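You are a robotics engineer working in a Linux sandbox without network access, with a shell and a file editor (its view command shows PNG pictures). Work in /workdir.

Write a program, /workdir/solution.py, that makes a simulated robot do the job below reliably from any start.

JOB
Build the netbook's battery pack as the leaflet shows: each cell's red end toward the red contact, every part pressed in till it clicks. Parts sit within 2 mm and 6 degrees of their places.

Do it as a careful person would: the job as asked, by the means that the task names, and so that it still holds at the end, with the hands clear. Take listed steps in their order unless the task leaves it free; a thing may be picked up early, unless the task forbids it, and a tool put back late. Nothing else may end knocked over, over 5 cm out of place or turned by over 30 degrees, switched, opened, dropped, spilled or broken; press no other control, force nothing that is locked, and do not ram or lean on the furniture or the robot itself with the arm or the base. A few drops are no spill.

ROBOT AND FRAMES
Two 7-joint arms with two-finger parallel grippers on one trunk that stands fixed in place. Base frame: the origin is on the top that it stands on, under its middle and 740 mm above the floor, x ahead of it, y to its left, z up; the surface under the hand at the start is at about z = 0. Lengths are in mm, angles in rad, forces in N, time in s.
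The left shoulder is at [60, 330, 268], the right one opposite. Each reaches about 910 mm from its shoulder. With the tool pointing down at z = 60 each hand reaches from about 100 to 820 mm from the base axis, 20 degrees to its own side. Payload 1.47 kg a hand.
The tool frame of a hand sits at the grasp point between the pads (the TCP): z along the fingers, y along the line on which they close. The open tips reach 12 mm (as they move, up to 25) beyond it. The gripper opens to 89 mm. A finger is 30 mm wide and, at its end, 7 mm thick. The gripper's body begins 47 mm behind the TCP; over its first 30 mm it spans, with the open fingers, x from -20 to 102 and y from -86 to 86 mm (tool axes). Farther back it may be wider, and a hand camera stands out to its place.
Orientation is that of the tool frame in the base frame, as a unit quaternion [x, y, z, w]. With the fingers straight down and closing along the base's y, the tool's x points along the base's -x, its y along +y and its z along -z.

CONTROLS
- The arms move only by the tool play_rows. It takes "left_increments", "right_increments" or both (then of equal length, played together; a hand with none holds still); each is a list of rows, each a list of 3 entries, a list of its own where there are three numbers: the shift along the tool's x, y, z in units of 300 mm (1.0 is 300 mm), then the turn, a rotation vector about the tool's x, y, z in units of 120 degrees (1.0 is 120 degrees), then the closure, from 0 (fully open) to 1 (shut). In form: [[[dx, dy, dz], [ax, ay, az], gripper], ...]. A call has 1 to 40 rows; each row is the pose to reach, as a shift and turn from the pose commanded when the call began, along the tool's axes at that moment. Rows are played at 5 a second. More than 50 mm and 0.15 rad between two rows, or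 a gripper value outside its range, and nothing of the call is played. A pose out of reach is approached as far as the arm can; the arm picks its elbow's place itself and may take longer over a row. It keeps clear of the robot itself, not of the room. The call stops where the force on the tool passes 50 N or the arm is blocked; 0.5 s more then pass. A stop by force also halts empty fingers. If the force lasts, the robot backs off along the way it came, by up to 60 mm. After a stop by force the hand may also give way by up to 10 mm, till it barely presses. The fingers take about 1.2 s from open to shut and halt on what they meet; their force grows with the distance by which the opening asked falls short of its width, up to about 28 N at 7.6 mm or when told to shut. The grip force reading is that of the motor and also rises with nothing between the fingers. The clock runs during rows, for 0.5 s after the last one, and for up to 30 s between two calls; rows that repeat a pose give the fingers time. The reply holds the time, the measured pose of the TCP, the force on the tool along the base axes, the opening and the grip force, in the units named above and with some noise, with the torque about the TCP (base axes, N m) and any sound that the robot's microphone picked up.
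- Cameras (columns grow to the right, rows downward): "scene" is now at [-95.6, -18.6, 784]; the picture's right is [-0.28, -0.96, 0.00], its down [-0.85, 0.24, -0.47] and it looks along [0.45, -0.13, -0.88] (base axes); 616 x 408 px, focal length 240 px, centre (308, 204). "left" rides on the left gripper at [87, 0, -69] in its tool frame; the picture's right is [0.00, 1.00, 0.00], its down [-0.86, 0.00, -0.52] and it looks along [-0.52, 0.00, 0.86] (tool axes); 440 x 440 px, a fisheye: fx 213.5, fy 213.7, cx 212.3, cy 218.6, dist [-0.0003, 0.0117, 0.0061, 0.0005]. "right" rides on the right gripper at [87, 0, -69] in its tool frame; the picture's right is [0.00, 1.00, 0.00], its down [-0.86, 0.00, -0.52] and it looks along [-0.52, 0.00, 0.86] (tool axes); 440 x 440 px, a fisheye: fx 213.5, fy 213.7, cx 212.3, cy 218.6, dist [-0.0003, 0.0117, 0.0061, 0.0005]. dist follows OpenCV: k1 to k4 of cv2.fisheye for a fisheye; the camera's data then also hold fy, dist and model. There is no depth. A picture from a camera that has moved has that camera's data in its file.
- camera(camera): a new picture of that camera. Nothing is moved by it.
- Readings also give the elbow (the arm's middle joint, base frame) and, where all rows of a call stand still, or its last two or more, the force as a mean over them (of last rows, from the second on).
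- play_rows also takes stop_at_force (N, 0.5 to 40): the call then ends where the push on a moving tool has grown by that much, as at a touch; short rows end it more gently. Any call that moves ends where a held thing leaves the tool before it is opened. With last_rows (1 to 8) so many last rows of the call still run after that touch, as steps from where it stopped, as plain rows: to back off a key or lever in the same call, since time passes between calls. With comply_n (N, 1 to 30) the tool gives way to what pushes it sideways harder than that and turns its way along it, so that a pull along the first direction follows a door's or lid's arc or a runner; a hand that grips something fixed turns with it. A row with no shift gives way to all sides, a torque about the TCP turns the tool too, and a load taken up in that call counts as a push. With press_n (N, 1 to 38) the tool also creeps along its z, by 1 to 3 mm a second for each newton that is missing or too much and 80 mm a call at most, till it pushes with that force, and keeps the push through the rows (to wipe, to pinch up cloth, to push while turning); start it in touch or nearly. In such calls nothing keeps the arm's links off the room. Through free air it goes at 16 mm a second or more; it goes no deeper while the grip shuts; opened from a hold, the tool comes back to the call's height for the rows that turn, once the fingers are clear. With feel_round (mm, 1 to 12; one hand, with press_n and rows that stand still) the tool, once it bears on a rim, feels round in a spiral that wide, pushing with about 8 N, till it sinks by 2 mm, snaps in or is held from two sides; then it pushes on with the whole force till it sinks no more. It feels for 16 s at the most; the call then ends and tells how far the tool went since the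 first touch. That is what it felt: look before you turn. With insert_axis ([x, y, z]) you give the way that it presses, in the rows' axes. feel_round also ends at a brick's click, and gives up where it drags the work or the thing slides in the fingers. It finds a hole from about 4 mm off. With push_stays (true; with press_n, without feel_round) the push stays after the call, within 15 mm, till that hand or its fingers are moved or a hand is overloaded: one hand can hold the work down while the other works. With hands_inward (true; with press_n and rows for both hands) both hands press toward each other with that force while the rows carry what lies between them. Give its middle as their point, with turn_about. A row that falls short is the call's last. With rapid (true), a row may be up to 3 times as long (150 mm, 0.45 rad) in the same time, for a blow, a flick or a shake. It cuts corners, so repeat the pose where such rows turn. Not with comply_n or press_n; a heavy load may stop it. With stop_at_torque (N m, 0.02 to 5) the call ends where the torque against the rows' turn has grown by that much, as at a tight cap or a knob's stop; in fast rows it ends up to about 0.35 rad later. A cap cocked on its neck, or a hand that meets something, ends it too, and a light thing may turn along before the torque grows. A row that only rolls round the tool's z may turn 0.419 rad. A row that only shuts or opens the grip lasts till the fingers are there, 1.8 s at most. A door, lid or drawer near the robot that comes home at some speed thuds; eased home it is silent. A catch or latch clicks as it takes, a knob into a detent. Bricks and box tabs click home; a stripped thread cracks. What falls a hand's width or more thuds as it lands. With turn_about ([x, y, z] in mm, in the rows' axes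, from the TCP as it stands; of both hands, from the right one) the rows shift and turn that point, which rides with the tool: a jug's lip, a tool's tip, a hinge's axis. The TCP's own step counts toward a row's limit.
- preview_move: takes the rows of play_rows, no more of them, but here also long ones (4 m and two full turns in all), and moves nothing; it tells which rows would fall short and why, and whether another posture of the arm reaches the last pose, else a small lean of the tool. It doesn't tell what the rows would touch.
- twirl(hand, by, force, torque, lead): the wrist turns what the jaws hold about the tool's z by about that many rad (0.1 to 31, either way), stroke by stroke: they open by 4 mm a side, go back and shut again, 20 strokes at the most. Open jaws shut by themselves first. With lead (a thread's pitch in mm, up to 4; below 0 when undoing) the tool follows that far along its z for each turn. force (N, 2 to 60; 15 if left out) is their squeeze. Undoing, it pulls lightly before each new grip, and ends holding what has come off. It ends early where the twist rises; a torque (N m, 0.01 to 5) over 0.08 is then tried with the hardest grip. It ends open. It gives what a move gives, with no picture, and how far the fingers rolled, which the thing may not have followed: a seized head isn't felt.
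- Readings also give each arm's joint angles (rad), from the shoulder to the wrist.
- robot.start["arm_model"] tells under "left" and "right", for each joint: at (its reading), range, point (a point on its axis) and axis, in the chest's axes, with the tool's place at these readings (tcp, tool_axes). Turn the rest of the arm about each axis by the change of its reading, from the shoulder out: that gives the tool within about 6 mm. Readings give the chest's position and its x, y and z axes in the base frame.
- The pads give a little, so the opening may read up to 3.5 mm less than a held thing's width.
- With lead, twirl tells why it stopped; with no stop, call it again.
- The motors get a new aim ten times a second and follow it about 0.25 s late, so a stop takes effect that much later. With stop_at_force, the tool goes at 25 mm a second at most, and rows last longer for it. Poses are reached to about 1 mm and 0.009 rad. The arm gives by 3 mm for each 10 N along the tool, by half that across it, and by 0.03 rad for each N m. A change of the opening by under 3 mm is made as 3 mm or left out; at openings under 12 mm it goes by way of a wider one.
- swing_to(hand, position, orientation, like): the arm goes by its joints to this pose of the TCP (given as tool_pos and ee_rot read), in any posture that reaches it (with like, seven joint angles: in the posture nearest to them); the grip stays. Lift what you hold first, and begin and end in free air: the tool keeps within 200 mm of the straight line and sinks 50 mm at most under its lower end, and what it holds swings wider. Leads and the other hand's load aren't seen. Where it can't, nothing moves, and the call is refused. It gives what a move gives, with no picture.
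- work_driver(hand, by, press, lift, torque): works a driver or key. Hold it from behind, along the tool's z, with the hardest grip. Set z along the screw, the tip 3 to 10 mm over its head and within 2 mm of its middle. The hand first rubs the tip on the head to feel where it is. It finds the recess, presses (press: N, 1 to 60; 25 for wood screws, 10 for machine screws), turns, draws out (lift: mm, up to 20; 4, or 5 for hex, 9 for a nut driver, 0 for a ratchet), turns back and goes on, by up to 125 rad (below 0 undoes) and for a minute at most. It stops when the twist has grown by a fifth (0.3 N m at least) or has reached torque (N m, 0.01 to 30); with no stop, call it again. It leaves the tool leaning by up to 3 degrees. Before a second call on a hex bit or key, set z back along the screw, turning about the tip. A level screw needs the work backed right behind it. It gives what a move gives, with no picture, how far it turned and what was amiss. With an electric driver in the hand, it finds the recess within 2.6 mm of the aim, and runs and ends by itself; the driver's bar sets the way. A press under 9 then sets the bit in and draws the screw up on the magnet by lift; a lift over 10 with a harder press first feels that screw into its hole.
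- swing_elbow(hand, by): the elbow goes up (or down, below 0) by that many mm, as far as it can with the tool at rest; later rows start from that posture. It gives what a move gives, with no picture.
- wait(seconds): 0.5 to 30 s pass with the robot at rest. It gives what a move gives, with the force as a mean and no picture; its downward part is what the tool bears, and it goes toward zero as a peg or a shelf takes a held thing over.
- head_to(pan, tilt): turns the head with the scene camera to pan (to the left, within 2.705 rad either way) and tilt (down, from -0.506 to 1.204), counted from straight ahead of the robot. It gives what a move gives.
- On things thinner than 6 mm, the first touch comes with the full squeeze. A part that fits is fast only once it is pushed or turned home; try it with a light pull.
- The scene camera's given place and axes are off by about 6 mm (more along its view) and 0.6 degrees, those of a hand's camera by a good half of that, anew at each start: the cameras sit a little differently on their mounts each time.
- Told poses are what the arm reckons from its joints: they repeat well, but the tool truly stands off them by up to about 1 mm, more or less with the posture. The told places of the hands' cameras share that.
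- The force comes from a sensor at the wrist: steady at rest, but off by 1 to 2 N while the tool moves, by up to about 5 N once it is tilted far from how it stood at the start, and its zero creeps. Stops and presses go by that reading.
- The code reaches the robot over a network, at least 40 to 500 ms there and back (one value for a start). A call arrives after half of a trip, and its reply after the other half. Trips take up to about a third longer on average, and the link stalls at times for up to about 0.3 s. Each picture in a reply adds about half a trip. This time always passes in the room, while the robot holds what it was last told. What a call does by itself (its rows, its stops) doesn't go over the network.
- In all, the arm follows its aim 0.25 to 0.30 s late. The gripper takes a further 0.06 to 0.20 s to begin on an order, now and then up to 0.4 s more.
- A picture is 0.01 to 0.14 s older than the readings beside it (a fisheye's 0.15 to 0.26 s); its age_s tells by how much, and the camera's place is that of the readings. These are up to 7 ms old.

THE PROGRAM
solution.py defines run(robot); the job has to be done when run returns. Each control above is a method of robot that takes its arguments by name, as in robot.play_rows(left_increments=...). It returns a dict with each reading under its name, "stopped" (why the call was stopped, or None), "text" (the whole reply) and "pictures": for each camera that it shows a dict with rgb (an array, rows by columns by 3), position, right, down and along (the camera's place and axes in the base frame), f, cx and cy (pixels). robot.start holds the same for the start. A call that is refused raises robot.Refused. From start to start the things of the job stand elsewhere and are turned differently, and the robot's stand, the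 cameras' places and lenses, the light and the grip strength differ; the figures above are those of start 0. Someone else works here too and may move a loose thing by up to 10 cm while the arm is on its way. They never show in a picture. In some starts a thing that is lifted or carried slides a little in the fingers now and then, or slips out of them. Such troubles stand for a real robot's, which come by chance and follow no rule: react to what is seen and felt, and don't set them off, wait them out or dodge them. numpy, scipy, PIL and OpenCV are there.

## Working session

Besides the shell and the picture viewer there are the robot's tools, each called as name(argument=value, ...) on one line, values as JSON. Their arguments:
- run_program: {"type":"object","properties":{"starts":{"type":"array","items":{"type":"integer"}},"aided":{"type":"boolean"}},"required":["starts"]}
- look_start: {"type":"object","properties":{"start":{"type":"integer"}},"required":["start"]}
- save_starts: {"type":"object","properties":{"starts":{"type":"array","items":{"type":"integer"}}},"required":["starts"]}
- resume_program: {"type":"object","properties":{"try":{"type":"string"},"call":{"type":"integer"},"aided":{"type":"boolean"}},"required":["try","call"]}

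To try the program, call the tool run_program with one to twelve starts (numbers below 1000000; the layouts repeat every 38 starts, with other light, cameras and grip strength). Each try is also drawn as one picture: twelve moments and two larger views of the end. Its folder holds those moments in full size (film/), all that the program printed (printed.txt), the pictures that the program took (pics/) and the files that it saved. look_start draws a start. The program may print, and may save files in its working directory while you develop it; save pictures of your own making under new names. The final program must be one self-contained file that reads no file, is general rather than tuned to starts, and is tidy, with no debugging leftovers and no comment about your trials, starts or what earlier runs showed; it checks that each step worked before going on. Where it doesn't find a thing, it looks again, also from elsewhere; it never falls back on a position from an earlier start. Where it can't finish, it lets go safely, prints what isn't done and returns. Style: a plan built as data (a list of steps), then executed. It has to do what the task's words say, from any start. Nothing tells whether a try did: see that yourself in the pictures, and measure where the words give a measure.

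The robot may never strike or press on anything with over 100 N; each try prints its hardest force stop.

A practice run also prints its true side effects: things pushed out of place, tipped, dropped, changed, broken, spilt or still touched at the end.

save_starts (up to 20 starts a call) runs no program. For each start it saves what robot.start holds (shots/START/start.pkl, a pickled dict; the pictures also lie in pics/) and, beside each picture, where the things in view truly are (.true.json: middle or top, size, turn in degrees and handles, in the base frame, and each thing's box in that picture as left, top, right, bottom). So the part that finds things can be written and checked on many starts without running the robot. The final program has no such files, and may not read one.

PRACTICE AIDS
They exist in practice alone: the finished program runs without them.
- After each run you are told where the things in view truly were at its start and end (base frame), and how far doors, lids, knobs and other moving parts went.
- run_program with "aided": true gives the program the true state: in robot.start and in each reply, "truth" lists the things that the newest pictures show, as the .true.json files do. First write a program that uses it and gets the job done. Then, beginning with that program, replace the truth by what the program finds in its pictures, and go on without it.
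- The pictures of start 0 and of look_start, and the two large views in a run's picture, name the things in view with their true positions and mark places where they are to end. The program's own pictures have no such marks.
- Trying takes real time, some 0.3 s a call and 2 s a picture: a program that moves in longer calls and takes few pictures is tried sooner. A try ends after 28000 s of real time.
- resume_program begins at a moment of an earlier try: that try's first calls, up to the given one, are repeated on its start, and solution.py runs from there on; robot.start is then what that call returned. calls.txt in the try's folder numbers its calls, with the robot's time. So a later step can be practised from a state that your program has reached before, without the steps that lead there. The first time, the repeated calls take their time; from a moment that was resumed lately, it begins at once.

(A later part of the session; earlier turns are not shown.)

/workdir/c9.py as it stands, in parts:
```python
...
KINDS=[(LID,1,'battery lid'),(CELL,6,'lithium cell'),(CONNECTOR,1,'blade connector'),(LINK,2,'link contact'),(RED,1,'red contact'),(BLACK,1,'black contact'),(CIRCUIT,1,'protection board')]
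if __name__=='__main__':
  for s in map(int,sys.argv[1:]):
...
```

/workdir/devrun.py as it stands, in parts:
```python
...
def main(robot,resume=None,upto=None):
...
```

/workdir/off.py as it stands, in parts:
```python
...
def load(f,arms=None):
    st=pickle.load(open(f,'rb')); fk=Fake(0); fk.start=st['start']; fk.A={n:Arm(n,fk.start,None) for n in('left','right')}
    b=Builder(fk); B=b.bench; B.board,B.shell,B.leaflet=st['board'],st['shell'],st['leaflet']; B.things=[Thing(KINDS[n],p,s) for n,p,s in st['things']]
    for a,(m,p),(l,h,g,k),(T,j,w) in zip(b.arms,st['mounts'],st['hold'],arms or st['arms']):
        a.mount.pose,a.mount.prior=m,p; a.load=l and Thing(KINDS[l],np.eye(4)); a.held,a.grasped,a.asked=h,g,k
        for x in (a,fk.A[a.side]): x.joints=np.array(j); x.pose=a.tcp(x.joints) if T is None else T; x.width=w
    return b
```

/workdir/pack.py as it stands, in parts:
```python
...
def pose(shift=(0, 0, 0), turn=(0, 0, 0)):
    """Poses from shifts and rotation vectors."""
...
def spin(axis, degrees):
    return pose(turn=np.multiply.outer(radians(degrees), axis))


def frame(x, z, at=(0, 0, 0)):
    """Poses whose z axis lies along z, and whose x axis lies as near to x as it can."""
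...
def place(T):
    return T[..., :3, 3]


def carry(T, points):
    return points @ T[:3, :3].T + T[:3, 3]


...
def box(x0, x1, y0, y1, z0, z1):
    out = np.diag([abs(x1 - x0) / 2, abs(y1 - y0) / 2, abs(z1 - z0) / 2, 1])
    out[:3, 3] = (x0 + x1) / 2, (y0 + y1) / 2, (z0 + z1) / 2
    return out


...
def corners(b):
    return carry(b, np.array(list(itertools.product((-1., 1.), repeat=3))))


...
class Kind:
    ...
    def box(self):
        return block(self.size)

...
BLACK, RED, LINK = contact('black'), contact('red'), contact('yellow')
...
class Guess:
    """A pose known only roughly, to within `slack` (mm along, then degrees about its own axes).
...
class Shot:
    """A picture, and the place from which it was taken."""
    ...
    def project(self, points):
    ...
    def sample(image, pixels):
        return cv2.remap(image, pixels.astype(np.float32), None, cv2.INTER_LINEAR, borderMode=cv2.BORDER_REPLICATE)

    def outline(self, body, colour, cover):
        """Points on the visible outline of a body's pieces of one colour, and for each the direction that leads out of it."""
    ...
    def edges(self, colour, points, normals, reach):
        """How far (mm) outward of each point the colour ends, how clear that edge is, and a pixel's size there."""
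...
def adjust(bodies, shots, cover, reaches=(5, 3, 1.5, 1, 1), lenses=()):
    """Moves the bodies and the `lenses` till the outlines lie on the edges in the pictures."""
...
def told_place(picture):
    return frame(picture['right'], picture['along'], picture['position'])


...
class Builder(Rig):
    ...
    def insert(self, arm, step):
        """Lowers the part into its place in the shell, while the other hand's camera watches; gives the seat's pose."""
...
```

```bash
cd /workdir && grep -n "tilt" runs/020_start2/log.txt | grep -n "" | sed -n 1,60p | grep -i "black\|gauge" | cut -c1-220; echo; grep "black\|gauge" runs/020_start3/log.txt | grep tilt | cut -c1-220; python3 - <<'E'
import cv2,numpy as np
ims=[]
for f in ['296_left','312_left','314_right','279_left','282_left','286_left']:
    im=cv2.imread(f'/workdir/runs/020_start2/pics/{f}.png'); ims.append(im)
cv2.imwrite('/tmp/a.png',np.vstack([np.hstack(ims[:3]),np.hstack(ims[3:])]))
E
```

```text
12:36:#49 80s   find black contact 0.34 [415.8, 147.2, 14.5] x[-0.93, 0.36, 0.0] z[0.36, 0.93, -0.0] err[-0.2, -0.8, -0.5] true yaw-106.0 tilt90 7s
16:57:#67 138s   gauge sup [0.47] moved [1.4, -0.8, -0.1, -0.1, -0.7, 1.5] err[1.3, -0.3, -0.3] true yaw0.0 tilt45
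17:74:#84 169s   gauge sup [0.33, 0.56] moved [-2.2, -0.3, 0.5, 0.5, 0.4, -0.9] err[-0.5, 0.5, -0.0] true yaw-90.0 tilt0 body[-0.1, 0.1, 0.0, -0.0, -0.0, 0.0] lens[-0.2, -0.2, -0.0, 0.0, -0.0, -0.0] lens[-0.1, -0.0, -0.0
23:135:#138 251s   gauge sup [0.63] moved [0.0, -0.2, -0.6, -2.4, -0.1, -0.1] err[-1.8, 0.1, -0.5] true yaw90.0 tilt45
24:152:#155 278s   gauge sup [0.57, 0.56] moved [-0.6, 0.3, 0.8, -0.0, 0.8, -0.1] err[-0.7, -0.1, 0.3] true yaw90.0 tilt1 body[0.1, 0.0, 0.0, -0.0, -0.0, -0.0] lens[0.2, -0.2, 0.1, 0.1, 0.1, -0.0] lens[-0.0, -0.1, -0.1, 
25:182:#183 322s   find black contact 0.56 [415.9, 148.0, 14.9] x[-0.95, 0.32, -0.0] z[0.32, 0.95, -0.0] err[-0.1, 0.0, -0.1] true yaw-106.0 tilt90 1s
27:205:#200 353s   find black contact 0.40 [275.3, -245.5, 14.5] x[-0.02, 1.0, -0.0] z[1.0, 0.02, 0.0] err[-139.7, -392.5, -0.5] true yaw-48.0 tilt90 1s
28:208:#206 362s   find black contact 0.50 [193.3, -173.1, 18.2] x[-0.18, 0.96, -0.2] z[0.65, 0.27, 0.71] err[-221.7, -320.1, 3.2] true yaw-48.0 tilt90 1s
29:212:#213 375s   find black contact 0.26 [300.5, -72.6, 12.4] x[0.18, 0.95, -0.28] z[0.87, -0.28, -0.4] err[-114.5, -219.6, -2.6] true yaw-48.0 tilt90 1s
40:239:#240 415s   find black contact 0.43 [415.5, 146.8, 14.5] x[-0.97, 0.25, -0.0] z[0.25, 0.97, -0.0] err[0.5, -0.2, -0.5] true yaw-48.0 tilt90 4s
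41:245:#246 446s   find black contact 0.56 [415.2, 147.1, 14.7] x[-0.97, 0.25, 0.0] z[0.25, 0.97, -0.0] err[0.2, 0.1, -0.3] true yaw-48.0 tilt90 1s
43:260:#259 466s   gauge sup [0.66] moved [-0.0, -4.4, 1.4, 1.7, -0.3, 0.0] err[0.6, -1.1, -4.4] true yaw90.0 tilt120
44:277:#276 497s   gauge sup [0.28, 0.42] moved [1.9, 0.3, -1.7, -0.2, 0.7, -0.0] err[-0.2, 0.0, 0.5] true yaw-90.0 tilt178 body[0.0, 0.0, 0.0, -0.0, -0.0, -0.0] lens[-0.0, -0.3, 0.2, 0.0, -0.0, -0.0] lens[0.1, -0.2, -0.
45:311:#307 535s   find black contact 0.46 [413.4, 177.1, 14.6] x[-1.0, 0.04, -0.0] z[0.04, 1.0, -0.0] err[78.4, 114.1, -9.4] true yaw-90.0 tilt180 1s
46:315:#314 546s   find black contact 0.28 [325.4, 230.7, 7.5] x[-0.0, 1.0, 0.03] z[0.67, -0.02, 0.74] err[-9.6, 167.7, -16.5] true yaw-90.0 tilt180 1s
47:318:#320 554s   find black contact 0.39 [253.7, 201.3, 15.2] x[-0.01, 1.0, -0.01] z[1.0, 0.01, 0.07] err[-81.3, 138.3, -8.8] true yaw-90.0 tilt180 1s

#48 80s   find black contact 0.70 [246.9, 57.7, 14.7] x[0.99, 0.17, 0.0] z[0.17, -0.99, 0.0] err[-0.1, -0.3, -0.3] true yaw-81.0 tilt90 7s
#68 140s   gauge sup [0.72] moved [0.1, -0.6, 0.0, 0.1, -0.3, 0.4] err[-1.0, -0.4, -0.5] true yaw-90.0 tilt45
#72 154s   gauge sup [0.77] moved [0.6, 0.3, -0.0, 0.2, -0.0, 0.5] err[-0.7, -1.0, -0.2] true yaw-90.0 tilt45
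#76 168s   gauge sup [0.76] moved [-0.4, -0.4, -0.0, 0.0, -0.1, -0.1] err[-0.9, -0.7, -0.4] true yaw-90.0 tilt45
#102 220s   gauge sup [0.64] moved [2.2, -1.3, -0.2, -0.1, 0.2, 0.6] err[-2.1, 0.2, -0.7] true yaw169.0 tilt44
#117 245s   gauge sup [0.07, 0.37] moved [-2.1, -0.4, 1.4, 0.2, -1.1, 0.1] err[-0.4, -0.1, 1.0] true yaw-90.0 tilt0 body[0.2, 0.1, 0.0, -0.0, 0.0, -0.0] lens[-0.2, 0.1, 0.5, -0.0, -0.1, 0.0] lens[0.2, -0.2, 0.1, 0.1, 0.1
#153 296s   gauge sup [0.35] moved [-0.0, 0.2, 0.2, 0.1, -0.1, 0.1] err[-1.0, -0.8, 0.7] true yaw89.0 tilt45
#171 326s   gauge sup [0.62, 0.48] moved [0.4, -0.0, 0.8, -0.1, -0.6, -0.0] err[0.2, -0.1, 0.5] true yaw-90.0 tilt1 body[0.0, -0.0, 0.0, -0.0, 0.0, -0.0] lens[-0.1, -0.1, 0.0, 0.0, 0.0, -0.0] lens[-0.1, -0.2, 0.1, 0.0, 0
#181 336s   gauge sup [0.65, 0.51] moved [0.1, 0.0, 0.3, -0.0, -0.8, 0.0] err[-0.3, -0.6, 1.5] true yaw-90.0 tilt1 body[0.0, -0.0, 0.0, -0.0, -0.0, -0.1] lens[-0.1, -0.1, 0.1, 0.0, 0.0, -0.0] lens[-0.1, -0.1, 0.1, 0.0, 0
#190 345s   gauge sup [0.6, 0.51] moved [-0.1, -0.0, -0.3, -0.1, 0.7, -0.0] err[0.0, -0.0, 1.1] true yaw-91.0 tilt1 body[0.0, 0.0, 0.0, -0.0, -0.0, -0.0] lens[-0.1, -0.2, -0.0, 0.0, 0.0, -0.0] lens[-0.1, -0.2, 0.1, 0.0, 
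#202 357s   gauge sup [0.63, 0.46] moved [0.1, -0.1, 0.1, -0.1, -0.1, -0.0] err[-0.0, -0.1, 0.6] true yaw-90.0 tilt1 body[0.0, -0.0, 0.0, -0.0, 0.0, -0.0] lens[-0.1, -0.1, 0.0, 0.0, 0.0, -0.0] lens[-0.1, -0.2, 0.0, 0.0, 
#231 398s   find black contact 0.73 [247.1, 57.5, 14.8] x[0.99, 0.17, -0.0] z[0.17, -0.99, -0.0] err[0.1, -0.5, -0.2] true yaw-81.0 tilt90 1s
#243 419s   gauge sup [0.65] moved [-0.0, 0.0, -0.4, -1.5, 0.1, 0.0] err[-0.6, 0.0, -0.5] true yaw150.0 tilt135
#260 449s   gauge sup [0.6, 0.32] moved [-2.0, 0.0, 0.3, 0.0, -1.6, -0.0] err[0.7, -0.2, 0.0] true yaw-90.0 tilt179 body[-0.1, -0.1, 0.0, -0.0, -0.0, 0.0] lens[-0.2, -0.3, 0.3, 0.1, -0.1, -0.1] lens[0.1, -0.0, 0.0, 0.0, 
#290 485s   find black contact 0.33 [364.5, 70.5, 21.5] x[1.0, 0.0, 0.0] z[-0.0, -0.0, 1.0] err[79.5, 58.5, -2.5] true yaw-90.0 tilt180 1s
#296 493s   find black contact 0.36 [273.9, 113.2, 16.1] x[0.03, 1.0, 0.05] z[0.94, -0.04, 0.33] err[-11.1, 101.2, -7.9] true yaw-90.0 tilt180 1s
#302 503s   find black contact 0.59 [367.4, 226.2, 14.5] x[1.0, -0.02, -0.0] z[-0.02, -1.0, 0.0] err[82.4, 214.2, -9.5] true yaw-90.0 tilt180 1s
#330 544s   find black contact 0.27 [120.8, -146.6, 2.5] x[1.0, 0.06, -0.0] z[0.06, -1.0, -0.0] err[-164.2, -158.6, -21.5] true yaw-90.0 tilt180 4s
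#337 575s   find black contact 0.29 [123.8, -146.1, 2.4] x[0.99, 0.12, 0.0] z[0.12, -0.99, 0.0] err[-161.2, -158.1, -21.6] true yaw-90.0 tilt180 1s
#345 586s   find black contact 0.28 [123.5, -145.7, 2.5] x[0.99, 0.12, 0.0] z[0.12, -0.99, -0.0] err[-161.5, -157.7, -21.5] true yaw-90.0 tilt180 1s
#353 600s   find black contact 0.34 [243.6, -111.4, 21.3] x[0.01, 1.0, -0.0] z[-0.01, 0.0, 1.0] err[-41.4, -123.4, -2.7] true yaw-90.0 tilt180 1s
#359 608s   find black contact 0.29 [118.2, -138.6, 9.5] x[1.0, 0.09, -0.0] z[0.0, -0.0, 1.0] err[-166.8, -150.6, -14.5] true yaw-90.0 tilt180 1s
#394 661s   find black contact 0.29 [137.4, 138.6, 9.5] x[-0.07, 1.0, 0.0] z[0.0, -0.0, 1.0] err[-147.6, 126.6, -14.5] true yaw-90.0 tilt180 4s
#401 696s   find black contact 0.20 [130.7, 141.5, 9.0] x[-0.0, 1.0, 0.0] z[0.85, -0.0, 0.52] err[-154.3, 129.5, -15.0] true yaw-90.0 tilt180 1s
#415 731s   find black contact 0.22 [131.1, 139.3, 8.6] x[0.0, 1.0, 0.02] z[0.88, -0.01, 0.47] err[-153.9, 127.3, -15.4] true yaw-90.0 tilt180 1s
```

View /tmp/a.png

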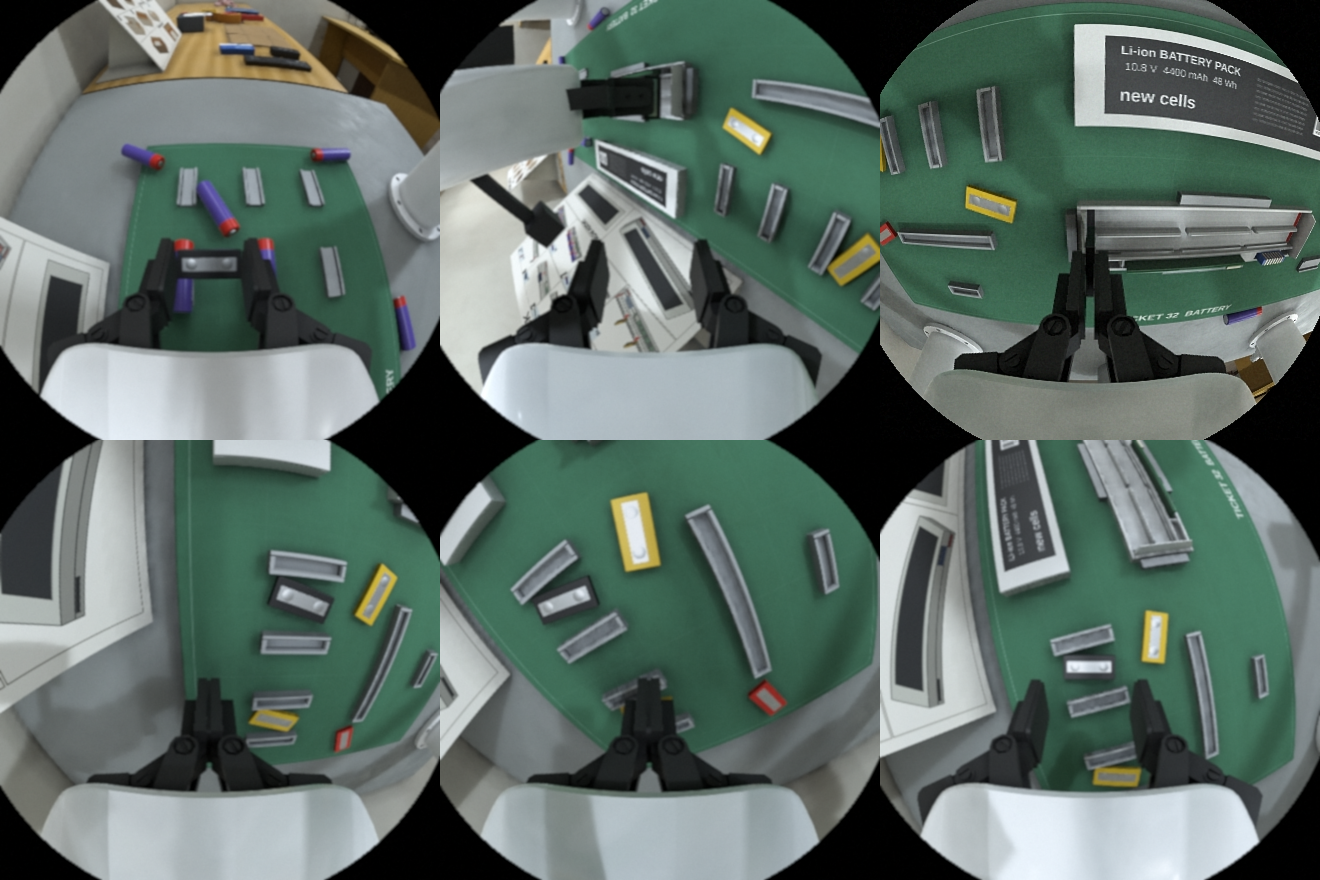

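```bash
cd /workdir && python3 - <<'E'
import cv2,numpy as np
def crop(f,x,y,r,s=400):
    im=cv2.imread(f); return cv2.resize(im[max(y-r,0):y+r,max(x-r,0):x+r],(s,s),interpolation=cv2.INTER_CUBIC)
P='/workdir/runs/020_start2/pics/'
ims=[crop(P+'296_left.png',208,264,40),crop(P+'279_left.png',300,158,40),crop(P+'282_left.png',196,92,48),crop(P+'282_left.png',126,160,40),crop(P+'286_left.png',208,225,35),crop(P+'314_right.png',110,205,35)]
cv2.imwrite('/tmp/a.png',np.vstack([np.hstack(ims[:3]),np.hstack(ims[3:])]))
E
ls runs | head -40; ls pics | head
```

```text
002_start1
004_start1
005_start1
006_start1
007_start2
008_start2
009_start1
010_start32
011_start32
012_start13
013_start13
014_start13
015_start10
015_start12
015_start19
015_start2
015_start24
015_start32
015_start35
015_start37
015_start7
015_start8
016_start0
016_start1
016_start16
016_start18
016_start25
016_start28
016_start33
016_start48
016_start50
016_start51
016_start70
016_start73
017_start1
017_start2
018_start1
018_start2
018_start3
019_start26
a.png
b.png
c.png
```

View /tmp/a.png

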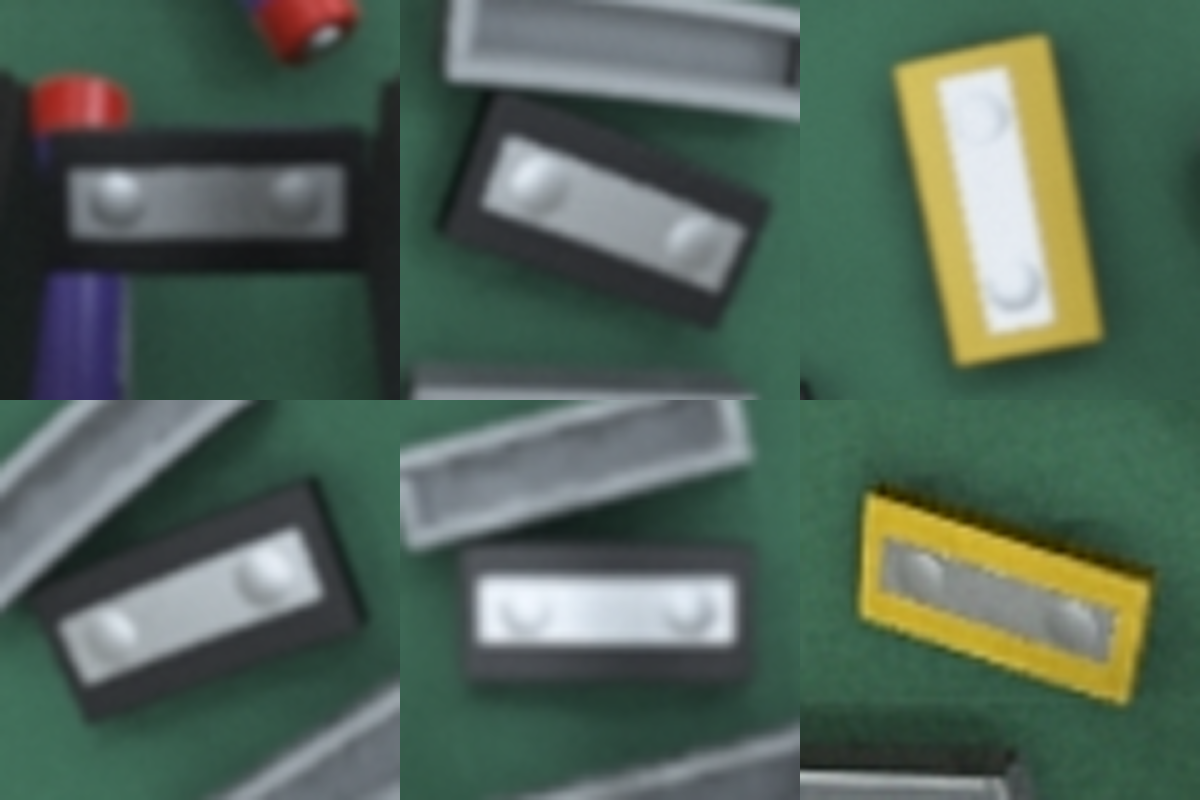

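```bash
cd /workdir && sed -n 80,90p runs/020_start2/log.txt | cut -c1-200; cat > solution.py <<'E'
import sys; sys.path.insert(0,'/workdir')
import devrun, pack
from pack import *
def run(robot):
    BLACK.turns=spin(Z,[0,180])
    o=pack.orient
    def orient(kind,at,shots,cover):
        if kind is BLACK and abs(at[2,2])<0.5 and at[1,2]<0: return at@spin(Y,180),1.
        return o(kind,at,shots,cover)
    pack.orient=orient
    devrun.main(robot,resume='/workdir/runs/020_start2/state240.pkl',upto=3)
E
head -3 runs/020_start2/calls.txt; sed -n 238,243p runs/020_start2/calls.txt | cut -c1-150; wc -l runs/020_start2/calls.txt; grep -n "27[0-9] \|28[0-9] " runs/020_start2/calls.txt | head -20 | cut -c1-120
```

```text
#88 176s press right 
#89 177s    rows r n4 d[0.1, -0.1, -16.9] a[-0.0, -0.0, 0.0] feel None -> [307.2, -20.8, 69.7] F[-0.3, 0.4, -0.2] w14.1 
#90 178s    rows r n1 d[0.0, 0.0, 0.0] a[-0.0, 0.0, -0.0] feel None -> [307.2, -20.8, 69.7] F[-0.2, 0.4, -0.2] w0.0 
#91 179s    rows r n1 d[-1.3, 0.1, 5.0] a[-0.3, -0.3, 0.7] feel 6 -> [307.3, -19.6, 64.5] F[-0.5, 0.6, 0.1] w0.0 
#92 181s    rows r n3 d[-0.1, 0.2, 8.3] a[0.2, -0.0, -0.1] feel 3 -> [307.4, -18.9, 58.4] F[-0.2, 0.0, 0.5] w0.0 stopped in row 3 (right hand): the force on the tool changed
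#93 182s    rows r n1 d[0.6, 0.3, 1.5] a[0.1, 0.1, -0.1] feel None -> [307.8, -19.7, 58.2] F[-0.6, 0.4, 4.1] w0.0 
#94 183s    rows r n1 d[-0.2, 0.7, 1.5] a[0.1, 0.1, 0.2] feel None -> [307.8, -19.6, 58.1] F[-0.1, 0.0, 6.2] w0.0 
#95 184s    rows r n1 d[-0.1, 0.7, 1.5] a[0.0, 0.2, 0.2] feel None -> [307.1, -19.1, 58.2] F[0.3, -0.6, 7.9] w0.0 
#96 185s    rows r n1 d[0.4, 0.0, 1.5] a[-0.1, -0.1, -0.3] feel None -> [307.3, -19.3, 56.9] F[-0.5, -2.5, 10.7] w0.0  heard: snap
#97 186s    rows r n3 d[0.0, 0.0, -35.0] a[0.0, -0.0, 0.0] feel None -> [305.2, -20.9, 87.6] F[-0.2, 0.6, 0.3] w0.0 
#97 186s ===== blade connector cpu 71
1 3.0 s swing_to
2 5.0 s swing_to
3 7.2 s swing_to
238 412.3 s wait
239 412.5 s camera
240 415.0 s swing_to
241 441.7 s swing_to
242 442.9 s wait
243 443.0 s camera
422 runs/020_start2/calls.txt
270:270 487.1 s swing_to
271:271 490.0 s swing_to
272:272 494.2 s swing_to
273:273 495.4 s wait
274:274 495.5 s camera
275:275 496.8 s wait
276:276 497.0 s camera
277:277 498.4 s play_rows
278:278 499.3 s play_rows
279:279 501.1 s play_rows
280:280 502.8 s play_rows
281:281 504.1 s play_rows
282:282 505.4 s play_rows
283:283 506.5 s play_rows
284:284 507.8 s play_rows
285:285 508.7 s play_rows
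286:286 509.7 s play_rows
287:287 510.6 s play_rows
288:288 511.6 s play_rows
289:289 512.5 s play_rows
```

resume_program(try="020_start2", call=240, aided=true)

```text
start 2: the program ran to its end; ended at 708 s after 196 calls; force stops 0; side effects: none; picture: runs/021_start2/film.png
truly, at the start (base frame, mm): black contact middle [416.0, 148.0, 15.0], turned -106.0 degrees; link contact middle [358.0, 137.0, 15.0], turned -21.0 degrees; link contact middle [417.0, 248.0, 15.0], turned -108.0 degrees; red contact middle [325.0, 293.0, 15.0], turned -157.0 degrees; lithium cell middle [424.0, -240.0, 26.0], turned -90.0 degrees; lithium cell middle [392.0, -313.0, 21.0], turned 118.0 degrees; lithium cell middle [349.0, -240.0, 26.0], turned -90.0 degrees; lithium cell middle [488.0, -394.0, 21.0], turned 151.0 degrees; lithium cell middle [175.0, -166.0, 9.0], turned -83.0 degrees; lithium cell middle [227.0, -402.0, 21.0], turned 9.0 degrees; protection board middle [440.0, 203.0, 15.0], turned 5.0 degrees; blade connector middle [264.0, -27.0, 15.0], turned -37.0 degrees; battery lid middle [440.0, -45.0, 19.0], turned -90.0 degrees; battery shell middle [330.0, -45.0, 23.0], turned -90.0 degrees; green work board middle [340.0, -45.0, 10.0], turned -90.0 degrees; battery leaflet middle [605.0, -45.0, 133.0], turned -90.0 degrees
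truly, at the end (base frame, mm): black contact middle [335.0, 63.0, 24.0], turned 90.0 degrees; link contact middle [358.0, 137.0, 15.0], turned -21.0 degrees; link contact middle [417.0, 248.0, 15.0], turned -108.0 degrees; red contact middle [325.0, 293.0, 15.0], turned -157.0 degrees; lithium cell middle [424.0, -240.0, 26.0], turned -90.0 degrees; lithium cell middle [392.0, -313.0, 21.0], turned 118.0 degrees; lithium cell middle [349.0, -240.0, 26.0], turned -90.0 degrees; lithium cell middle [488.0, -394.0, 21.0], turned 151.0 degrees; lithium cell middle [175.0, -166.0, 9.0], turned -83.0 degrees; lithium cell middle [227.0, -402.0, 21.0], turned 9.0 degrees; protection board middle [308.0, -20.0, 24.0], turned -90.0 degrees; blade connector middle [308.0, -117.0, 24.0], turned 90.0 degrees; battery lid middle [440.0, -45.0, 19.0], turned -90.0 degrees
black contact: the fingers missed the black contact
black contact: the fingers missed the black contact
black contact: the fingers missed the black contact
black contact: the black contact has been moved
black contact: the black contact did not click
black contact: the black contact is no longer where it was
black contact: the black contact has been moved
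not done: black contact
```

```bash
cd /workdir && grep -v "swing\|=====" runs/021_start2/log.txt | cut -c1-210 | sed -n 1,135p | grep -v "feel 6"
```

```text
#240 0s pick 
#240 0s locate left 
#246 427s   find black contact 0.56 [415.2, 147.1, 14.8] x[-0.97, 0.25, -0.0] z[0.25, 0.97, -0.0] err[0.2, 0.1, -0.2] true yaw-48.0 tilt90 1s
#247 431s    rows l n1 d[0.0, 0.0, 0.0] a[0.0, -0.0, -0.0] feel None -> [398.4, 219.5, 61.4] F[0.5, 0.1, -0.1] w50.7 
#250 434s   pick sup [0.61, 0.56, 0.41] moved [-0.1, -0.1, 0.0, 0.0, 0.1, -0.0] err[0.3, 0.1, -0.4] true yaw-48.0 tilt90 lens[-0.2, -0.1, -0.0, 0.0, -0.0, -0.0] lens[0.2, 0.0, 0.0, -0.0, 0.0, 0.0]
#250 434s close_on left w41.0 gap5 cost6.4 tool [0.0, 26.2, -0.1] x[0.0, -0.5, -0.87] z[0.0, -0.87, 0.5]
#253 438s    rows l n3 d[0.2, 0.2, 12.6] a[-0.3, -0.1, 0.1] feel 4 -> [415.4, 147.0, 40.6] F[0.8, 0.1, -0.3] w50.7 
#254 440s    rows l n1 d[-0.0, 0.0, -0.0] a[0.0, 0.0, 0.0] feel None -> [415.3, 146.8, 40.8] F[0.7, 0.0, 0.1] w40.5 
#255 442s    rows l n6 d[-22.7, 0.1, -38.8] a[0.0, 0.0, 0.0] feel None -> [414.7, 147.3, 86.3] F[0.9, 0.0, -0.4] w40.5 
#255 442s hand_over left 
#255 442s present left 
#258 446s   gauge sup [0.68] moved [0.1, -3.0, 1.8, 16.4, -0.1, 0.3] err[3.6, -1.4, -1.5] true yaw150.0 tilt60
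#259 448s    rows r n1 d[-0.0, 0.0, 0.0] a[-0.0, 0.0, 0.0] feel None -> [329.8, -330.1, 427.4] F[0.0, 0.3, -0.2] w14.8 
#260 450s close_on right w5.0 gap5.0 cost0.5 tool [0.0, 0.0, 29.5] x[-1.0, 0.0, 0.0] z[0.0, 0.0, -1.0]
#262 453s    rows r n3 d[-0.0, -0.7, 13.1] a[0.1, 0.1, 0.2] feel 4 -> [357.9, -249.9, 85.5] F[-0.3, -0.2, -1.0] w14.8 
#263 454s    rows r n1 d[0.0, -0.0, 0.0] a[-0.0, -0.0, 0.0] feel None -> [358.1, -251.2, 85.5] F[-0.2, -0.3, -0.5] w0.0 
#264 456s    rows r n1 d[0.0, -0.0, 0.0] a[-0.0, -0.0, 0.0] feel None -> [357.8, -250.9, 85.3] F[-0.2, -0.2, -0.8] w14.8 
#265 457s    rows r n3 d[-0.0, -0.0, -35.0] a[-0.0, -0.0, 0.0] feel None -> [387.5, -268.1, 93.4] F[-0.3, -0.2, -0.7] w14.8 
#265 457s SETBACK close_on the fingers missed the black contact
#265 457s SETBACK hand_over the fingers missed the black contact
#265 457s back_off 
#265 457s hand_over left 
#266 460s present left 
#269 463s   gauge sup [0.7] moved [0.0, -0.1, 0.2, 0.4, -0.0, 0.0] err[3.9, -2.1, -1.4] true yaw150.0 tilt52
#270 464s    rows r n1 d[0.0, 0.0, 0.0] a[0.0, -0.0, -0.0] feel None -> [330.0, -330.1, 428.1] F[-0.1, 0.4, -0.4] w14.8 
#271 466s close_on right w5.0 gap5.0 cost0.5 tool [0.0, 0.0, 29.5] x[1.0, -0.0, 0.0] z[0.0, 0.0, -1.0]
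#274 470s    rows r n3 d[0.2, 0.2, 12.7] a[0.1, 0.2, -0.0] feel 4 -> [354.7, -249.0, 141.3] F[-0.1, 0.0, -0.9] w14.8 
#275 472s    rows r n1 d[-0.0, -0.0, 0.0] a[0.0, 0.0, -0.0] feel None -> [354.6, -248.8, 141.3] F[-0.2, 0.0, -0.5] w0.0 
#276 473s    rows r n1 d[-0.0, -0.0, 0.0] a[0.0, 0.0, -0.0] feel None -> [354.6, -248.8, 141.2] F[0.0, 0.0, -0.8] w14.8 
#277 474s    rows r n3 d[0.0, -0.0, -35.0] a[0.0, 0.0, -0.0] feel None -> [382.3, -265.8, 153.8] F[-0.2, -0.1, -0.8] w14.8 
#277 474s SETBACK close_on the fingers missed the black contact
#277 474s SETBACK hand_over the fingers missed the black contact
#277 474s back_off 
#277 474s hand_over left 
#278 477s present left 
#281 479s   gauge sup [0.7] moved [0.0, 0.0, -0.0, -0.1, 0.0, 0.0] err[3.9, -1.8, -0.9] true yaw150.0 tilt52
#282 480s    rows r n1 d[0.0, 0.0, 0.0] a[0.0, -0.0, -0.0] feel None -> [330.3, -330.1, 428.0] F[-0.2, 0.3, -0.5] w14.8 
#283 483s close_on right w5.0 gap5.0 cost0.5 tool [0.0, 0.0, 29.5] x[1.0, -0.0, 0.0] z[0.0, 0.0, -1.0]
#285 486s    rows r n3 d[-0.0, 0.0, 13.4] a[-0.0, -0.2, -0.3] feel 4 -> [353.8, -248.8, 141.0] F[0.0, 0.0, -0.7] w14.8 
#286 487s    rows r n1 d[-0.0, -0.0, 0.0] a[-0.0, 0.0, -0.0] feel None -> [354.0, -248.9, 141.1] F[0.1, 0.0, 0.0] w0.0 
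#287 488s    rows r n1 d[0.0, 0.0, 0.0] a[-0.0, -0.0, -0.0] feel None -> [353.9, -248.9, 141.1] F[-0.1, 0.0, -0.8] w14.8 
#288 490s    rows r n3 d[0.0, 0.0, -35.0] a[-0.0, -0.0, -0.0] feel None -> [382.1, -264.9, 153.7] F[-0.3, 0.2, -0.7] w14.8 
#288 490s SETBACK close_on the fingers missed the black contact
#288 490s SETBACK hand_over the fingers missed the black contact
#288 490s back_off 
#288 490s lay_down left 
#295 508s    rows l n10 d[-1.2, 0.0, 45.7] a[0.1, -0.1, -0.1] feel 3 -> [266.1, -125.7, 39.8] F[0.2, 0.1, -0.7] w40.5 stopped in row 10 (left hand): the force on the tool changed
#296 509s    rows l n1 d[-0.0, -0.0, 0.0] a[-0.0, 0.0, -0.0] feel None -> [266.2, -125.9, 39.7] F[0.2, 0.2, -0.7] w49.6 
#297 511s    rows l n4 d[-0.0, 0.0, -45.0] a[-0.0, 0.0, -0.0] feel None -> [296.3, -124.9, 73.0] F[0.3, 0.3, -0.8] w49.6 
#297 511s pick 
#298 515s locate right 
#305 525s   find black contact 0.36 [230.9, -126.8, 14.5] x[-0.0, -1.0, -0.0] z[-1.0, 0.0, -0.0] err[-43.1, -76.8, -0.5] true yaw-50.0 tilt90 1s
#306 528s    rows r n1 d[0.0, 0.0, -0.0] a[-0.0, -0.0, 0.0] feel None -> [261.9, -111.0, 61.8] F[-0.2, 0.3, -0.1] w50.7 
#309 532s   pick sup [0.73, 0.0, 0.0] moved [-0.1, 0.1, -0.0, -0.0, 0.0, -0.1] err[-43.1, -76.6, -0.4] true yaw-50.0 tilt90 lens[0.0, -0.0, 0.0, 0.0, 0.0, 0.0] lens[0.0, 0.0, 0.0, 0.0, 0.0, 0.0]
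#309 532s SETBACK pick the black contact has been moved
#309 532s back_off 
#309 532s pick 
#309 532s locate right 
#315 540s   find black contact 0.39 [273.7, -49.8, 14.4] x[-0.04, -1.0, 0.0] z[-1.0, 0.04, -0.0] err[-0.3, 0.2, -0.6] true yaw-50.0 tilt90 1s
#321 548s   find black contact 0.58 [273.6, -49.8, 14.7] x[-0.04, -1.0, 0.01] z[-1.0, 0.04, 0.0] err[-0.4, 0.2, -0.3] true yaw-50.0 tilt90 1s
#322 550s    rows r n1 d[0.0, -0.0, 0.0] a[-0.0, -0.0, 0.0] feel None -> [250.6, 51.6, 64.6] F[-0.2, 0.2, 0.1] w50.7 
#326 554s   pick sup [0.69, 0.53, 0.59] moved [0.3, 0.3, 0.4, -0.1, 0.2, 0.1] err[-0.8, -0.0, 0.1] true yaw-50.0 tilt90 lens[0.4, -0.1, 0.1, 0.0, 0.1, 0.0] lens[0.1, -0.0, -0.2, 0.0, 0.0, 0.0]
#326 554s close_on right w41.0 gap5 cost2.6 tool [0.0, 22.0, 0.0] x[0.0, 0.0, -1.0] z[0.0, -1.0, 0.0]
#328 558s    rows r n3 d[-0.2, 0.2, 13.5] a[-0.3, 0.2, 0.1] feel 4 -> [273.3, -50.0, 36.6] F[0.0, 0.0, -0.2] w50.7 
#329 560s    rows r n1 d[0.0, 0.0, -0.0] a[0.0, 0.0, 0.0] feel None -> [273.4, -50.1, 36.7] F[-0.1, 0.1, 0.0] w40.5 
#330 562s    rows r n6 d[-0.1, 0.5, -45.0] a[0.0, -0.0, 0.0] feel None -> [273.2, -50.1, 81.6] F[0.0, 0.1, -0.3] w40.5 
#330 562s hand_over right 
#330 562s present right 
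#334 567s   gauge sup [0.47] moved [-0.0, 0.3, 0.2, -0.4, -0.2, 0.1] err[-0.8, -0.4, 0.2] true yaw-31.0 tilt134
#335 569s    rows l n1 d[0.0, -0.0, 0.0] a[0.0, 0.0, 0.0] feel None -> [330.0, 329.8, 427.0] F[0.7, 0.2, -0.1] w14.4 
#337 575s close_on left w5.0 gap5.0 cost0.5 tool [0.0, 0.0, 29.5] x[1.0, -0.0, 0.0] z[0.0, 0.0, -1.0]
#339 578s    rows l n3 d[0.2, 0.4, 13.0] a[0.0, -0.2, 0.2] feel 4 -> [311.3, -224.7, 101.1] F[0.8, 0.7, -0.5] w14.4 
#340 580s    rows l n1 d[-0.0, -0.0, 0.0] a[0.0, 0.0, -0.0] feel None -> [311.1, -224.9, 100.9] F[0.8, 0.7, -0.4] w5.5 
#341 581s    rows r n1 d[0.0, 0.0, 0.0] a[0.0, 0.0, 0.0] feel None -> [342.5, -242.9, 95.0] F[-0.1, 0.1, -0.5] w50.4 
#342 583s    rows r n4 d[-0.0, 0.0, -40.0] a[0.0, 0.0, 0.0] feel None -> [367.4, -257.0, 124.0] F[0.0, 0.0, -0.6] w50.4 
#342 583s insert left 
#349 594s   gauge sup [0.32, 0.6] moved [-0.9, 0.3, -0.7, 0.2, -0.2, -0.5] err[-0.0, -0.2, -0.2] true yaw90.0 tilt179 body[-0.0, -0.1, 0.0, -0.0, -0.0, -0.0] lens[-0.3, 0.1, 0.2, -0.0, -0.1, -0.0] lens[-0.2, 0.
#356 602s    rows l n6 d[0.7, -0.0, 17.8] a[0.2, 0.0, 0.1] feel 5 -> [336.4, 61.8, 58.5] F[1.0, 0.2, 0.1] w5.1 
#357 603s    rows l n1 d[-0.0, 0.0, 0.0] a[-0.0, -0.0, -0.0] feel None -> [336.3, 61.9, 58.4] F[0.9, 0.1, 0.2] w10.8 
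#357 603s press left 
#358 604s    rows l n3 d[-0.1, 0.0, -11.3] a[0.0, 0.0, -0.0] feel None -> [336.8, 62.2, 69.4] F[0.9, 0.5, 0.0] w10.8 
#359 606s    rows l n1 d[0.0, 0.0, 0.0] a[0.0, 0.0, -0.0] feel None -> [337.0, 62.1, 69.5] F[0.8, 0.3, 0.1] w0.0 
#363 610s    rows l n3 d[-0.3, 0.4, 8.5] a[-0.2, 0.0, 0.3] feel 3 -> [335.3, 55.8, 57.1] F[1.0, 0.3, 0.4] w0.0 stopped in row 3 (left hand): the force on the tool changed 
#364 611s    rows l n1 d[0.1, -0.7, 1.5] a[0.3, 0.1, -0.3] feel None -> [335.4, 56.5, 57.2] F[0.6, 0.1, 2.7] w0.0 
#365 612s    rows l n1 d[-0.0, -0.0, 1.5] a[-0.1, -0.5, 0.3] feel None -> [335.6, 56.0, 57.1] F[-0.5, 0.5, 7.2] w0.0 
#366 613s    rows l n1 d[-0.2, -0.5, 1.5] a[-0.2, 0.1, -0.3] feel None -> [335.7, 55.8, 57.2] F[-0.1, 0.3, 9.1] w0.0 
#367 614s    rows l n1 d[-0.3, -0.7, 1.5] a[0.3, 0.1, 0.1] feel None -> [335.6, 56.1, 57.0] F[-2.0, 0.5, 13.4] w0.0 
#368 615s    rows l n1 d[-0.2, -0.4, 1.5] a[0.1, -0.0, 0.0] feel None -> [335.7, 56.0, 57.0] F[-0.6, 0.5, 15.0] w0.0 
#369 616s    rows l n1 d[-0.3, -0.5, 1.5] a[0.2, -0.0, 0.0] feel None -> [335.7, 56.1, 57.0] F[-2.6, 0.7, 19.2] w0.0 
#370 617s    rows l n1 d[-0.3, -0.4, 1.5] a[0.0, -0.0, 0.0] feel None -> [335.7, 56.2, 56.9] F[-3.1, 0.8, 21.6] w0.0 
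#371 618s    rows l n1 d[-0.3, -0.3, 1.5] a[0.0, -0.0, -0.1] feel None -> [335.9, 54.7, 56.2] F[-3.0, -1.2, 25.4] w0.0 
#372 619s    rows l n1 d[-0.5, -1.8, 1.5] a[0.2, -0.1, -0.1] feel None -> [335.9, 56.3, 56.8] F[-2.5, -0.1, 26.5] w0.0 
#373 620s    rows l n1 d[-0.5, -0.2, 1.5] a[-0.3, 0.0, -0.1] feel None -> [335.8, 56.6, 56.8] F[-3.7, 0.3, 28.2] w0.0 
#374 621s    rows l n1 d[-0.4, 0.1, 1.5] a[0.2, -0.3, 0.1] feel None -> [336.1, 54.4, 56.7] F[-3.1, -1.4, 31.0] w0.0 
#375 622s    rows l n3 d[0.0, 0.0, -35.0] a[0.0, 0.0, 0.0] feel None -> [332.9, 61.6, 75.3] F[0.9, 0.4, 0.1] w0.0 
#375 622s SETBACK press the black contact did not click
#375 622s back_off 
#375 622s pick 
#376 626s locate left 
#382 634s   find black contact 0.55 [252.6, 199.8, 14.5] x[-0.0, -1.0, -0.0] z[-1.0, 0.0, -0.0] err[-82.4, 136.8, -9.5] true yaw90.0 tilt180 1s
#388 642s   find black contact none
#388 642s SETBACK locate the black contact is no longer where it was
#388 642s SETBACK pick the black contact is no longer where it was
#388 642s back_off 
#389 645s    rows l n4 d[-3.6, -13.7, -26.5] a[0.0, -0.0, -0.0] feel 8 -> [296.1, 174.6, 102.1] F[0.4, 0.5, -0.2] w0.0 
#389 645s take_stock 
#416 684s   find black contact 0.35 [187.7, -176.3, 9.6] x[-0.02, 1.0, 0.0] z[-0.0, -0.0, 1.0] err[-147.3, -239.3, -14.4] true yaw90.0 tilt180 3s
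#416 684s pick 
#416 684s locate left 
#422 696s   find black contact 0.33 [185.1, -176.4, 9.3] x[0.01, 1.0, -0.0] z[-0.01, 0.0, 1.0] err[-149.9, -239.4, -14.7] true yaw90.0 tilt180 1s
#423 698s    rows l n1 d[0.0, 0.0, 0.0] a[-0.0, 0.0, -0.0] feel None -> [210.0, -104.9, 56.9] F[1.1, 0.4, -0.1] w14.8 
#427 705s   pick sup [0.33, 0.32, 0.13] moved [0.0, -0.4, -0.1, 0.2, 0.1, 0.1] err[-149.5, -239.4, -14.8] true yaw90.0 tilt180 lens[-0.1, 0.0, 0.1, -0.0, -0.0, -0.0] lens[-0.1, 0.3, 0.0, -0.0, -0.0, -0.0]
#427 705s SETBACK pick the black contact has been moved
#427 705s back_off 
#428 708s end cpu 35
```

```bash
cd /workdir && cat off.py vd.py ed.py; cat runs/020_start2/pics/296_left.json | head -c 700; ls runs/021_start2/pics | grep -v json | tr '\n' ' '; ls runs/015_start2 runs/015_start2/pics | head -20; cat data.py | head -40
```

```text
"offline: builder on a kinematic robot from a saved state"
import pickle,numpy as np,time
from pack import *
from fake import Fake
np.set_printoptions(suppress=True,linewidth=200,precision=2)
KINDS={k.name:k for k in (LID,CELL,CONNECTOR,LINK,RED,BLACK,CIRCUIT)}
def load(f,arms=None):
    st=pickle.load(open(f,'rb')); fk=Fake(0); fk.start=st['start']; fk.A={n:Arm(n,fk.start,None) for n in('left','right')}
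    b=Builder(fk); B=b.bench; B.board,B.shell,B.leaflet=st['board'],st['shell'],st['leaflet']; B.things=[Thing(KINDS[n],p,s) for n,p,s in st['things']]
    for a,(m,p),(l,h,g,k),(T,j,w) in zip(b.arms,st['mounts'],st['hold'],arms or st['arms']):
        a.mount.pose,a.mount.prior=m,p; a.load=l and Thing(KINDS[l],np.eye(4)); a.held,a.grasped,a.asked=h,g,k
        for x in (a,fk.A[a.side]): x.joints=np.array(j); x.pose=a.tcp(x.joints) if T is None else T; x.width=w
    return b
"vision dev helpers"
from pack import *
import glob,pickle

CAMERA = frame(Y, (-0.52, 0, 0.86), (87, 0, -69))
np.set_printoptions(suppress=True,linewidth=200,precision=2)
def toldcam(p):
    M=np.array([p['right'],p['down'],p['along']],float).T; u,_,v=np.linalg.svd(M); T=pose(p['position']); T[:3,:3]=u@v; return T
def mk(d,bytool=True):
    mounts={s:Guess(np.eye(4),(2.5,2.5,6,.35,.35,.35)) for s in('left','right')}; shots=[]
    for s in d['shots']:
        sh=Shot(s['picture'],s['pose']@CAMERA if bytool else toldcam(s['picture']),mounts[s['side']],s['cover']); sh.tag=s['tag']; sh.side=s['side']; sh.raw=s; shots.append(sh)
    return mounts,shots
def overlay(sh,bodies,cover=(),k=3,centre=None,r=None,reach=1.5,size=None,base=None):
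    if centre is None: o=np.zeros(2); W=sh.rgb.shape[1]*k; H=sh.rgb.shape[0]*k
    else:
        c=sh.project(np.array(centre,float)); o=c-r; k=size/(2*r); W=H=size
    M=np.array([[k,0,-o[0]*k],[0,k,-o[1]*k]],float)
    src=np.clip(sh.rgb*1.2,0,255).astype(np.uint8) if base is None else np.dstack([np.uint8(255*sh.likeness(base))]*3)
    im=cv2.warpAffine(src,M,(W,H),flags=cv2.INTER_CUBIC)
    for b,col in ((b,c) for b in bodies for c in b.shape):
        P,N=sh.outline(b,col,cover)
        if len(P)<3: continue
        miss,clear,grain=sh.edges(col,P,N,reach)
        for p,q,c in zip((sh.project(P)-o)*k,(sh.project(P+N*miss[:,None])-o)*k,clear):
            if c>.3: cv2.line(im,tuple(np.int32(p*16)),tuple(np.int32(q*16)),(255,0,255),1,cv2.LINE_AA,4)
            cv2.circle(im,tuple(np.int32(p*16)),12,(0,255,255) if c>.3 else (255,60,0),-1,cv2.LINE_AA,4)
    return im
def sub(f,a,b):
    f=[x for x in __import__('glob').glob('src/*.py')+__import__('glob').glob('*.py') if x.startswith(('src/'+f,f))][0]
    s=open(f).read(); assert s.count(a)>=1,(f,a); open(f,'w').write(s.replace(a,b,1))
{"position": [398.0, -200.2, 211.5], "right": [-1.0, 0.0041, -0.0075], "down": [0.0072, 0.8758, -0.4827], "along": [0.0045, -0.4827, -0.8758], "f": 213.5, "cx": 212.3, "cy": 218.6, "fy": 213.7, "dist": [-0.0003, 0.0117, 0.0061, 0.0005], "model": "fisheye", "age_s": 0.218}280_left.png 283_left.png 287_left.png 296_left.png 307_left.png 320_left.png 349_right.png 354_right.png 358_right.png 361_right.png 364_right.png 367_right.png 370_right.png 376_right.png 384_right.png 398_right.png 400_left.png 431_left.png 434_left.png 437_left.png 440_left.png 446_left.png 449_left.png 452_left.png 455_left.png 459_right.png 462_right.png 465_right.png 469_right.png 473_left.png 476_left.png 481_left.png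 runs/015_start2:
calls.txt
data.pkl
film
film.png
pics
printed.txt
solution.py

runs/015_start2/pics:
000_left.json
000_left.png
000_right.json
000_right.png
000_scene.json
000_scene.png
006_right.json
006_right.png
010_right.json
010_right.png
import pickle,glob,numpy as np
from vis0 import save,rectify,project
S=[7,8,10,12,19,24,32,35,37,2,13]
def load(s): return pickle.load(open(glob.glob(f'/workdir/runs/01[45]_start{s}/data.pkl')[0],'rb'))
def board(d): return np.array([t for t in d['truth'] if t['name'].startswith('green')][0]['centre'])*[1,1,0]
def grid(ims,n):
    ims=list(ims)+[np.zeros_like(ims[0])]*(-len(ims)%n)
    return np.vstack([np.hstack(ims[i:i+n]) for i in range(0,len(ims),n)])
```

```bash
cd /workdir && cat > s1.py <<'E'
from vd import *
import json
def shot(run,name,st,cover=()):
    p=json.load(open(f'{run}/pics/{name}.json')); p['rgb']=cv2.imread(f'{run}/pics/{name}.png')[...,::-1].copy()
    m,pr=st['mounts'][name.endswith('right')]
    return Shot(p,told_place(p)@inv(pr),Guess(m,()),list(cover))
def rect(s,T,y,k=8):
    P=np.stack(np.meshgrid(np.arange(-26,26,1/k),y,np.arange(-14,14,1/k),indexing='ij'),-1)[:,0]
    return s.sample(s.rgb,s.project(carry(T,P))).transpose(1,0,2)[::-1]
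if __name__=='__main__':
    run='runs/020_start2'; st=pickle.load(open(run+'/state256.pkl','rb'))
    T=frame((-0.97,0.25,0),(0.25,0.97,0),(415.2,147.1,14.7)); S=[shot(run,n,st) for n in('279_left','282_left','286_left')]
    g=Guess(T,(2,2,2,3,3,3),BLACK.shape); adjust([g],S,(),(2,1,1)); print(g.pose)
    up=np.sign(g.pose[2,1]); ims=[]
    for s in S:
        print(carry(inv(g.pose),place(s.camera)))
        for w,h in ((17,4.5),):
            m=Guess(g.pose,(2,.01,2,.01,1,.01),{'grey':[corners(box(-w,w,up*2,up*2.05,-h,h))]}); adjust([m],[s],(),(2,1,1)); print('strip',carry(inv(g.pose),place(m.pose)))
            P,N=s.outline(m,'grey',()); miss,clear,_=s.edges('grey',P,N,1.5); L=carry(inv(m.pose),P); print([round(float(np.median(miss[q])),2) for q in (L[:,2]>h-.1,L[:,2]<-h+.1,L[:,0]>w-.1,L[:,0]<-w+.1)])
        ims.append(rect(s,g.pose,up*2))
    im=np.hstack(ims).clip(0,255).astype(np.uint8).copy()
    for z in(9.5,0,-9.5): cv2.line(im,(0,int((14-z)*8)),(2000,int((14-z)*8)),(255,0,0),1)
    cv2.imwrite('/tmp/a.png',im[...,::-1])
E
export OMP_NUM_THREADS=1 OPENBLAS_NUM_THREADS=1; python3 s1.py
```

```text
Traceback (most recent call last):
ValueError: not enough values to unpack (expected 2, got 1)

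During handling of the above exception, another exception occurred:

Traceback (most recent call last):
  File "/workdir/s1.py", line 13, in <module>
    g=Guess(T,(2,2,2,3,3,3),BLACK.shape); adjust([g],S,(),(2,1,1)); print(g.pose)
                                          ~~~~~~^^^^^^^^^^^^^^^^^^
  File "/workdir/pack.py", line 375, in adjust
    points, normals = shot.outline(body, colour, cover)
                      ~~~~~~~~~~~~^^^^^^^^^^^^^^^^^^^^^
  File "/workdir/pack.py", line 339, in outline
    free = self.sees(beside, cover) & self.sees(points, [*cover, *(body.pose @ b for b in body.blind)])
           ~~~~~~~~~^^^^^^^^^^^^^^^
  File "/workdir/pack.py", line 318, in sees
    seen[seen] = ~crosses(points[seen], place(self.camera), np.array([*self.cover, *cover]))
                  ~~~~~~~^^^^^^^^^^^^^^^^^^^^^^^^^^^^^^^^^^^^^^^^^^^^^^^^^^^^^^^^^^^^^^^^^^^
  File "/workdir/pack.py", line 112, in crosses
    into = inv(boxes)
numpy.linalg.LinAlgError: 1-dimensional array given. Array must be at least two-dimensional
```

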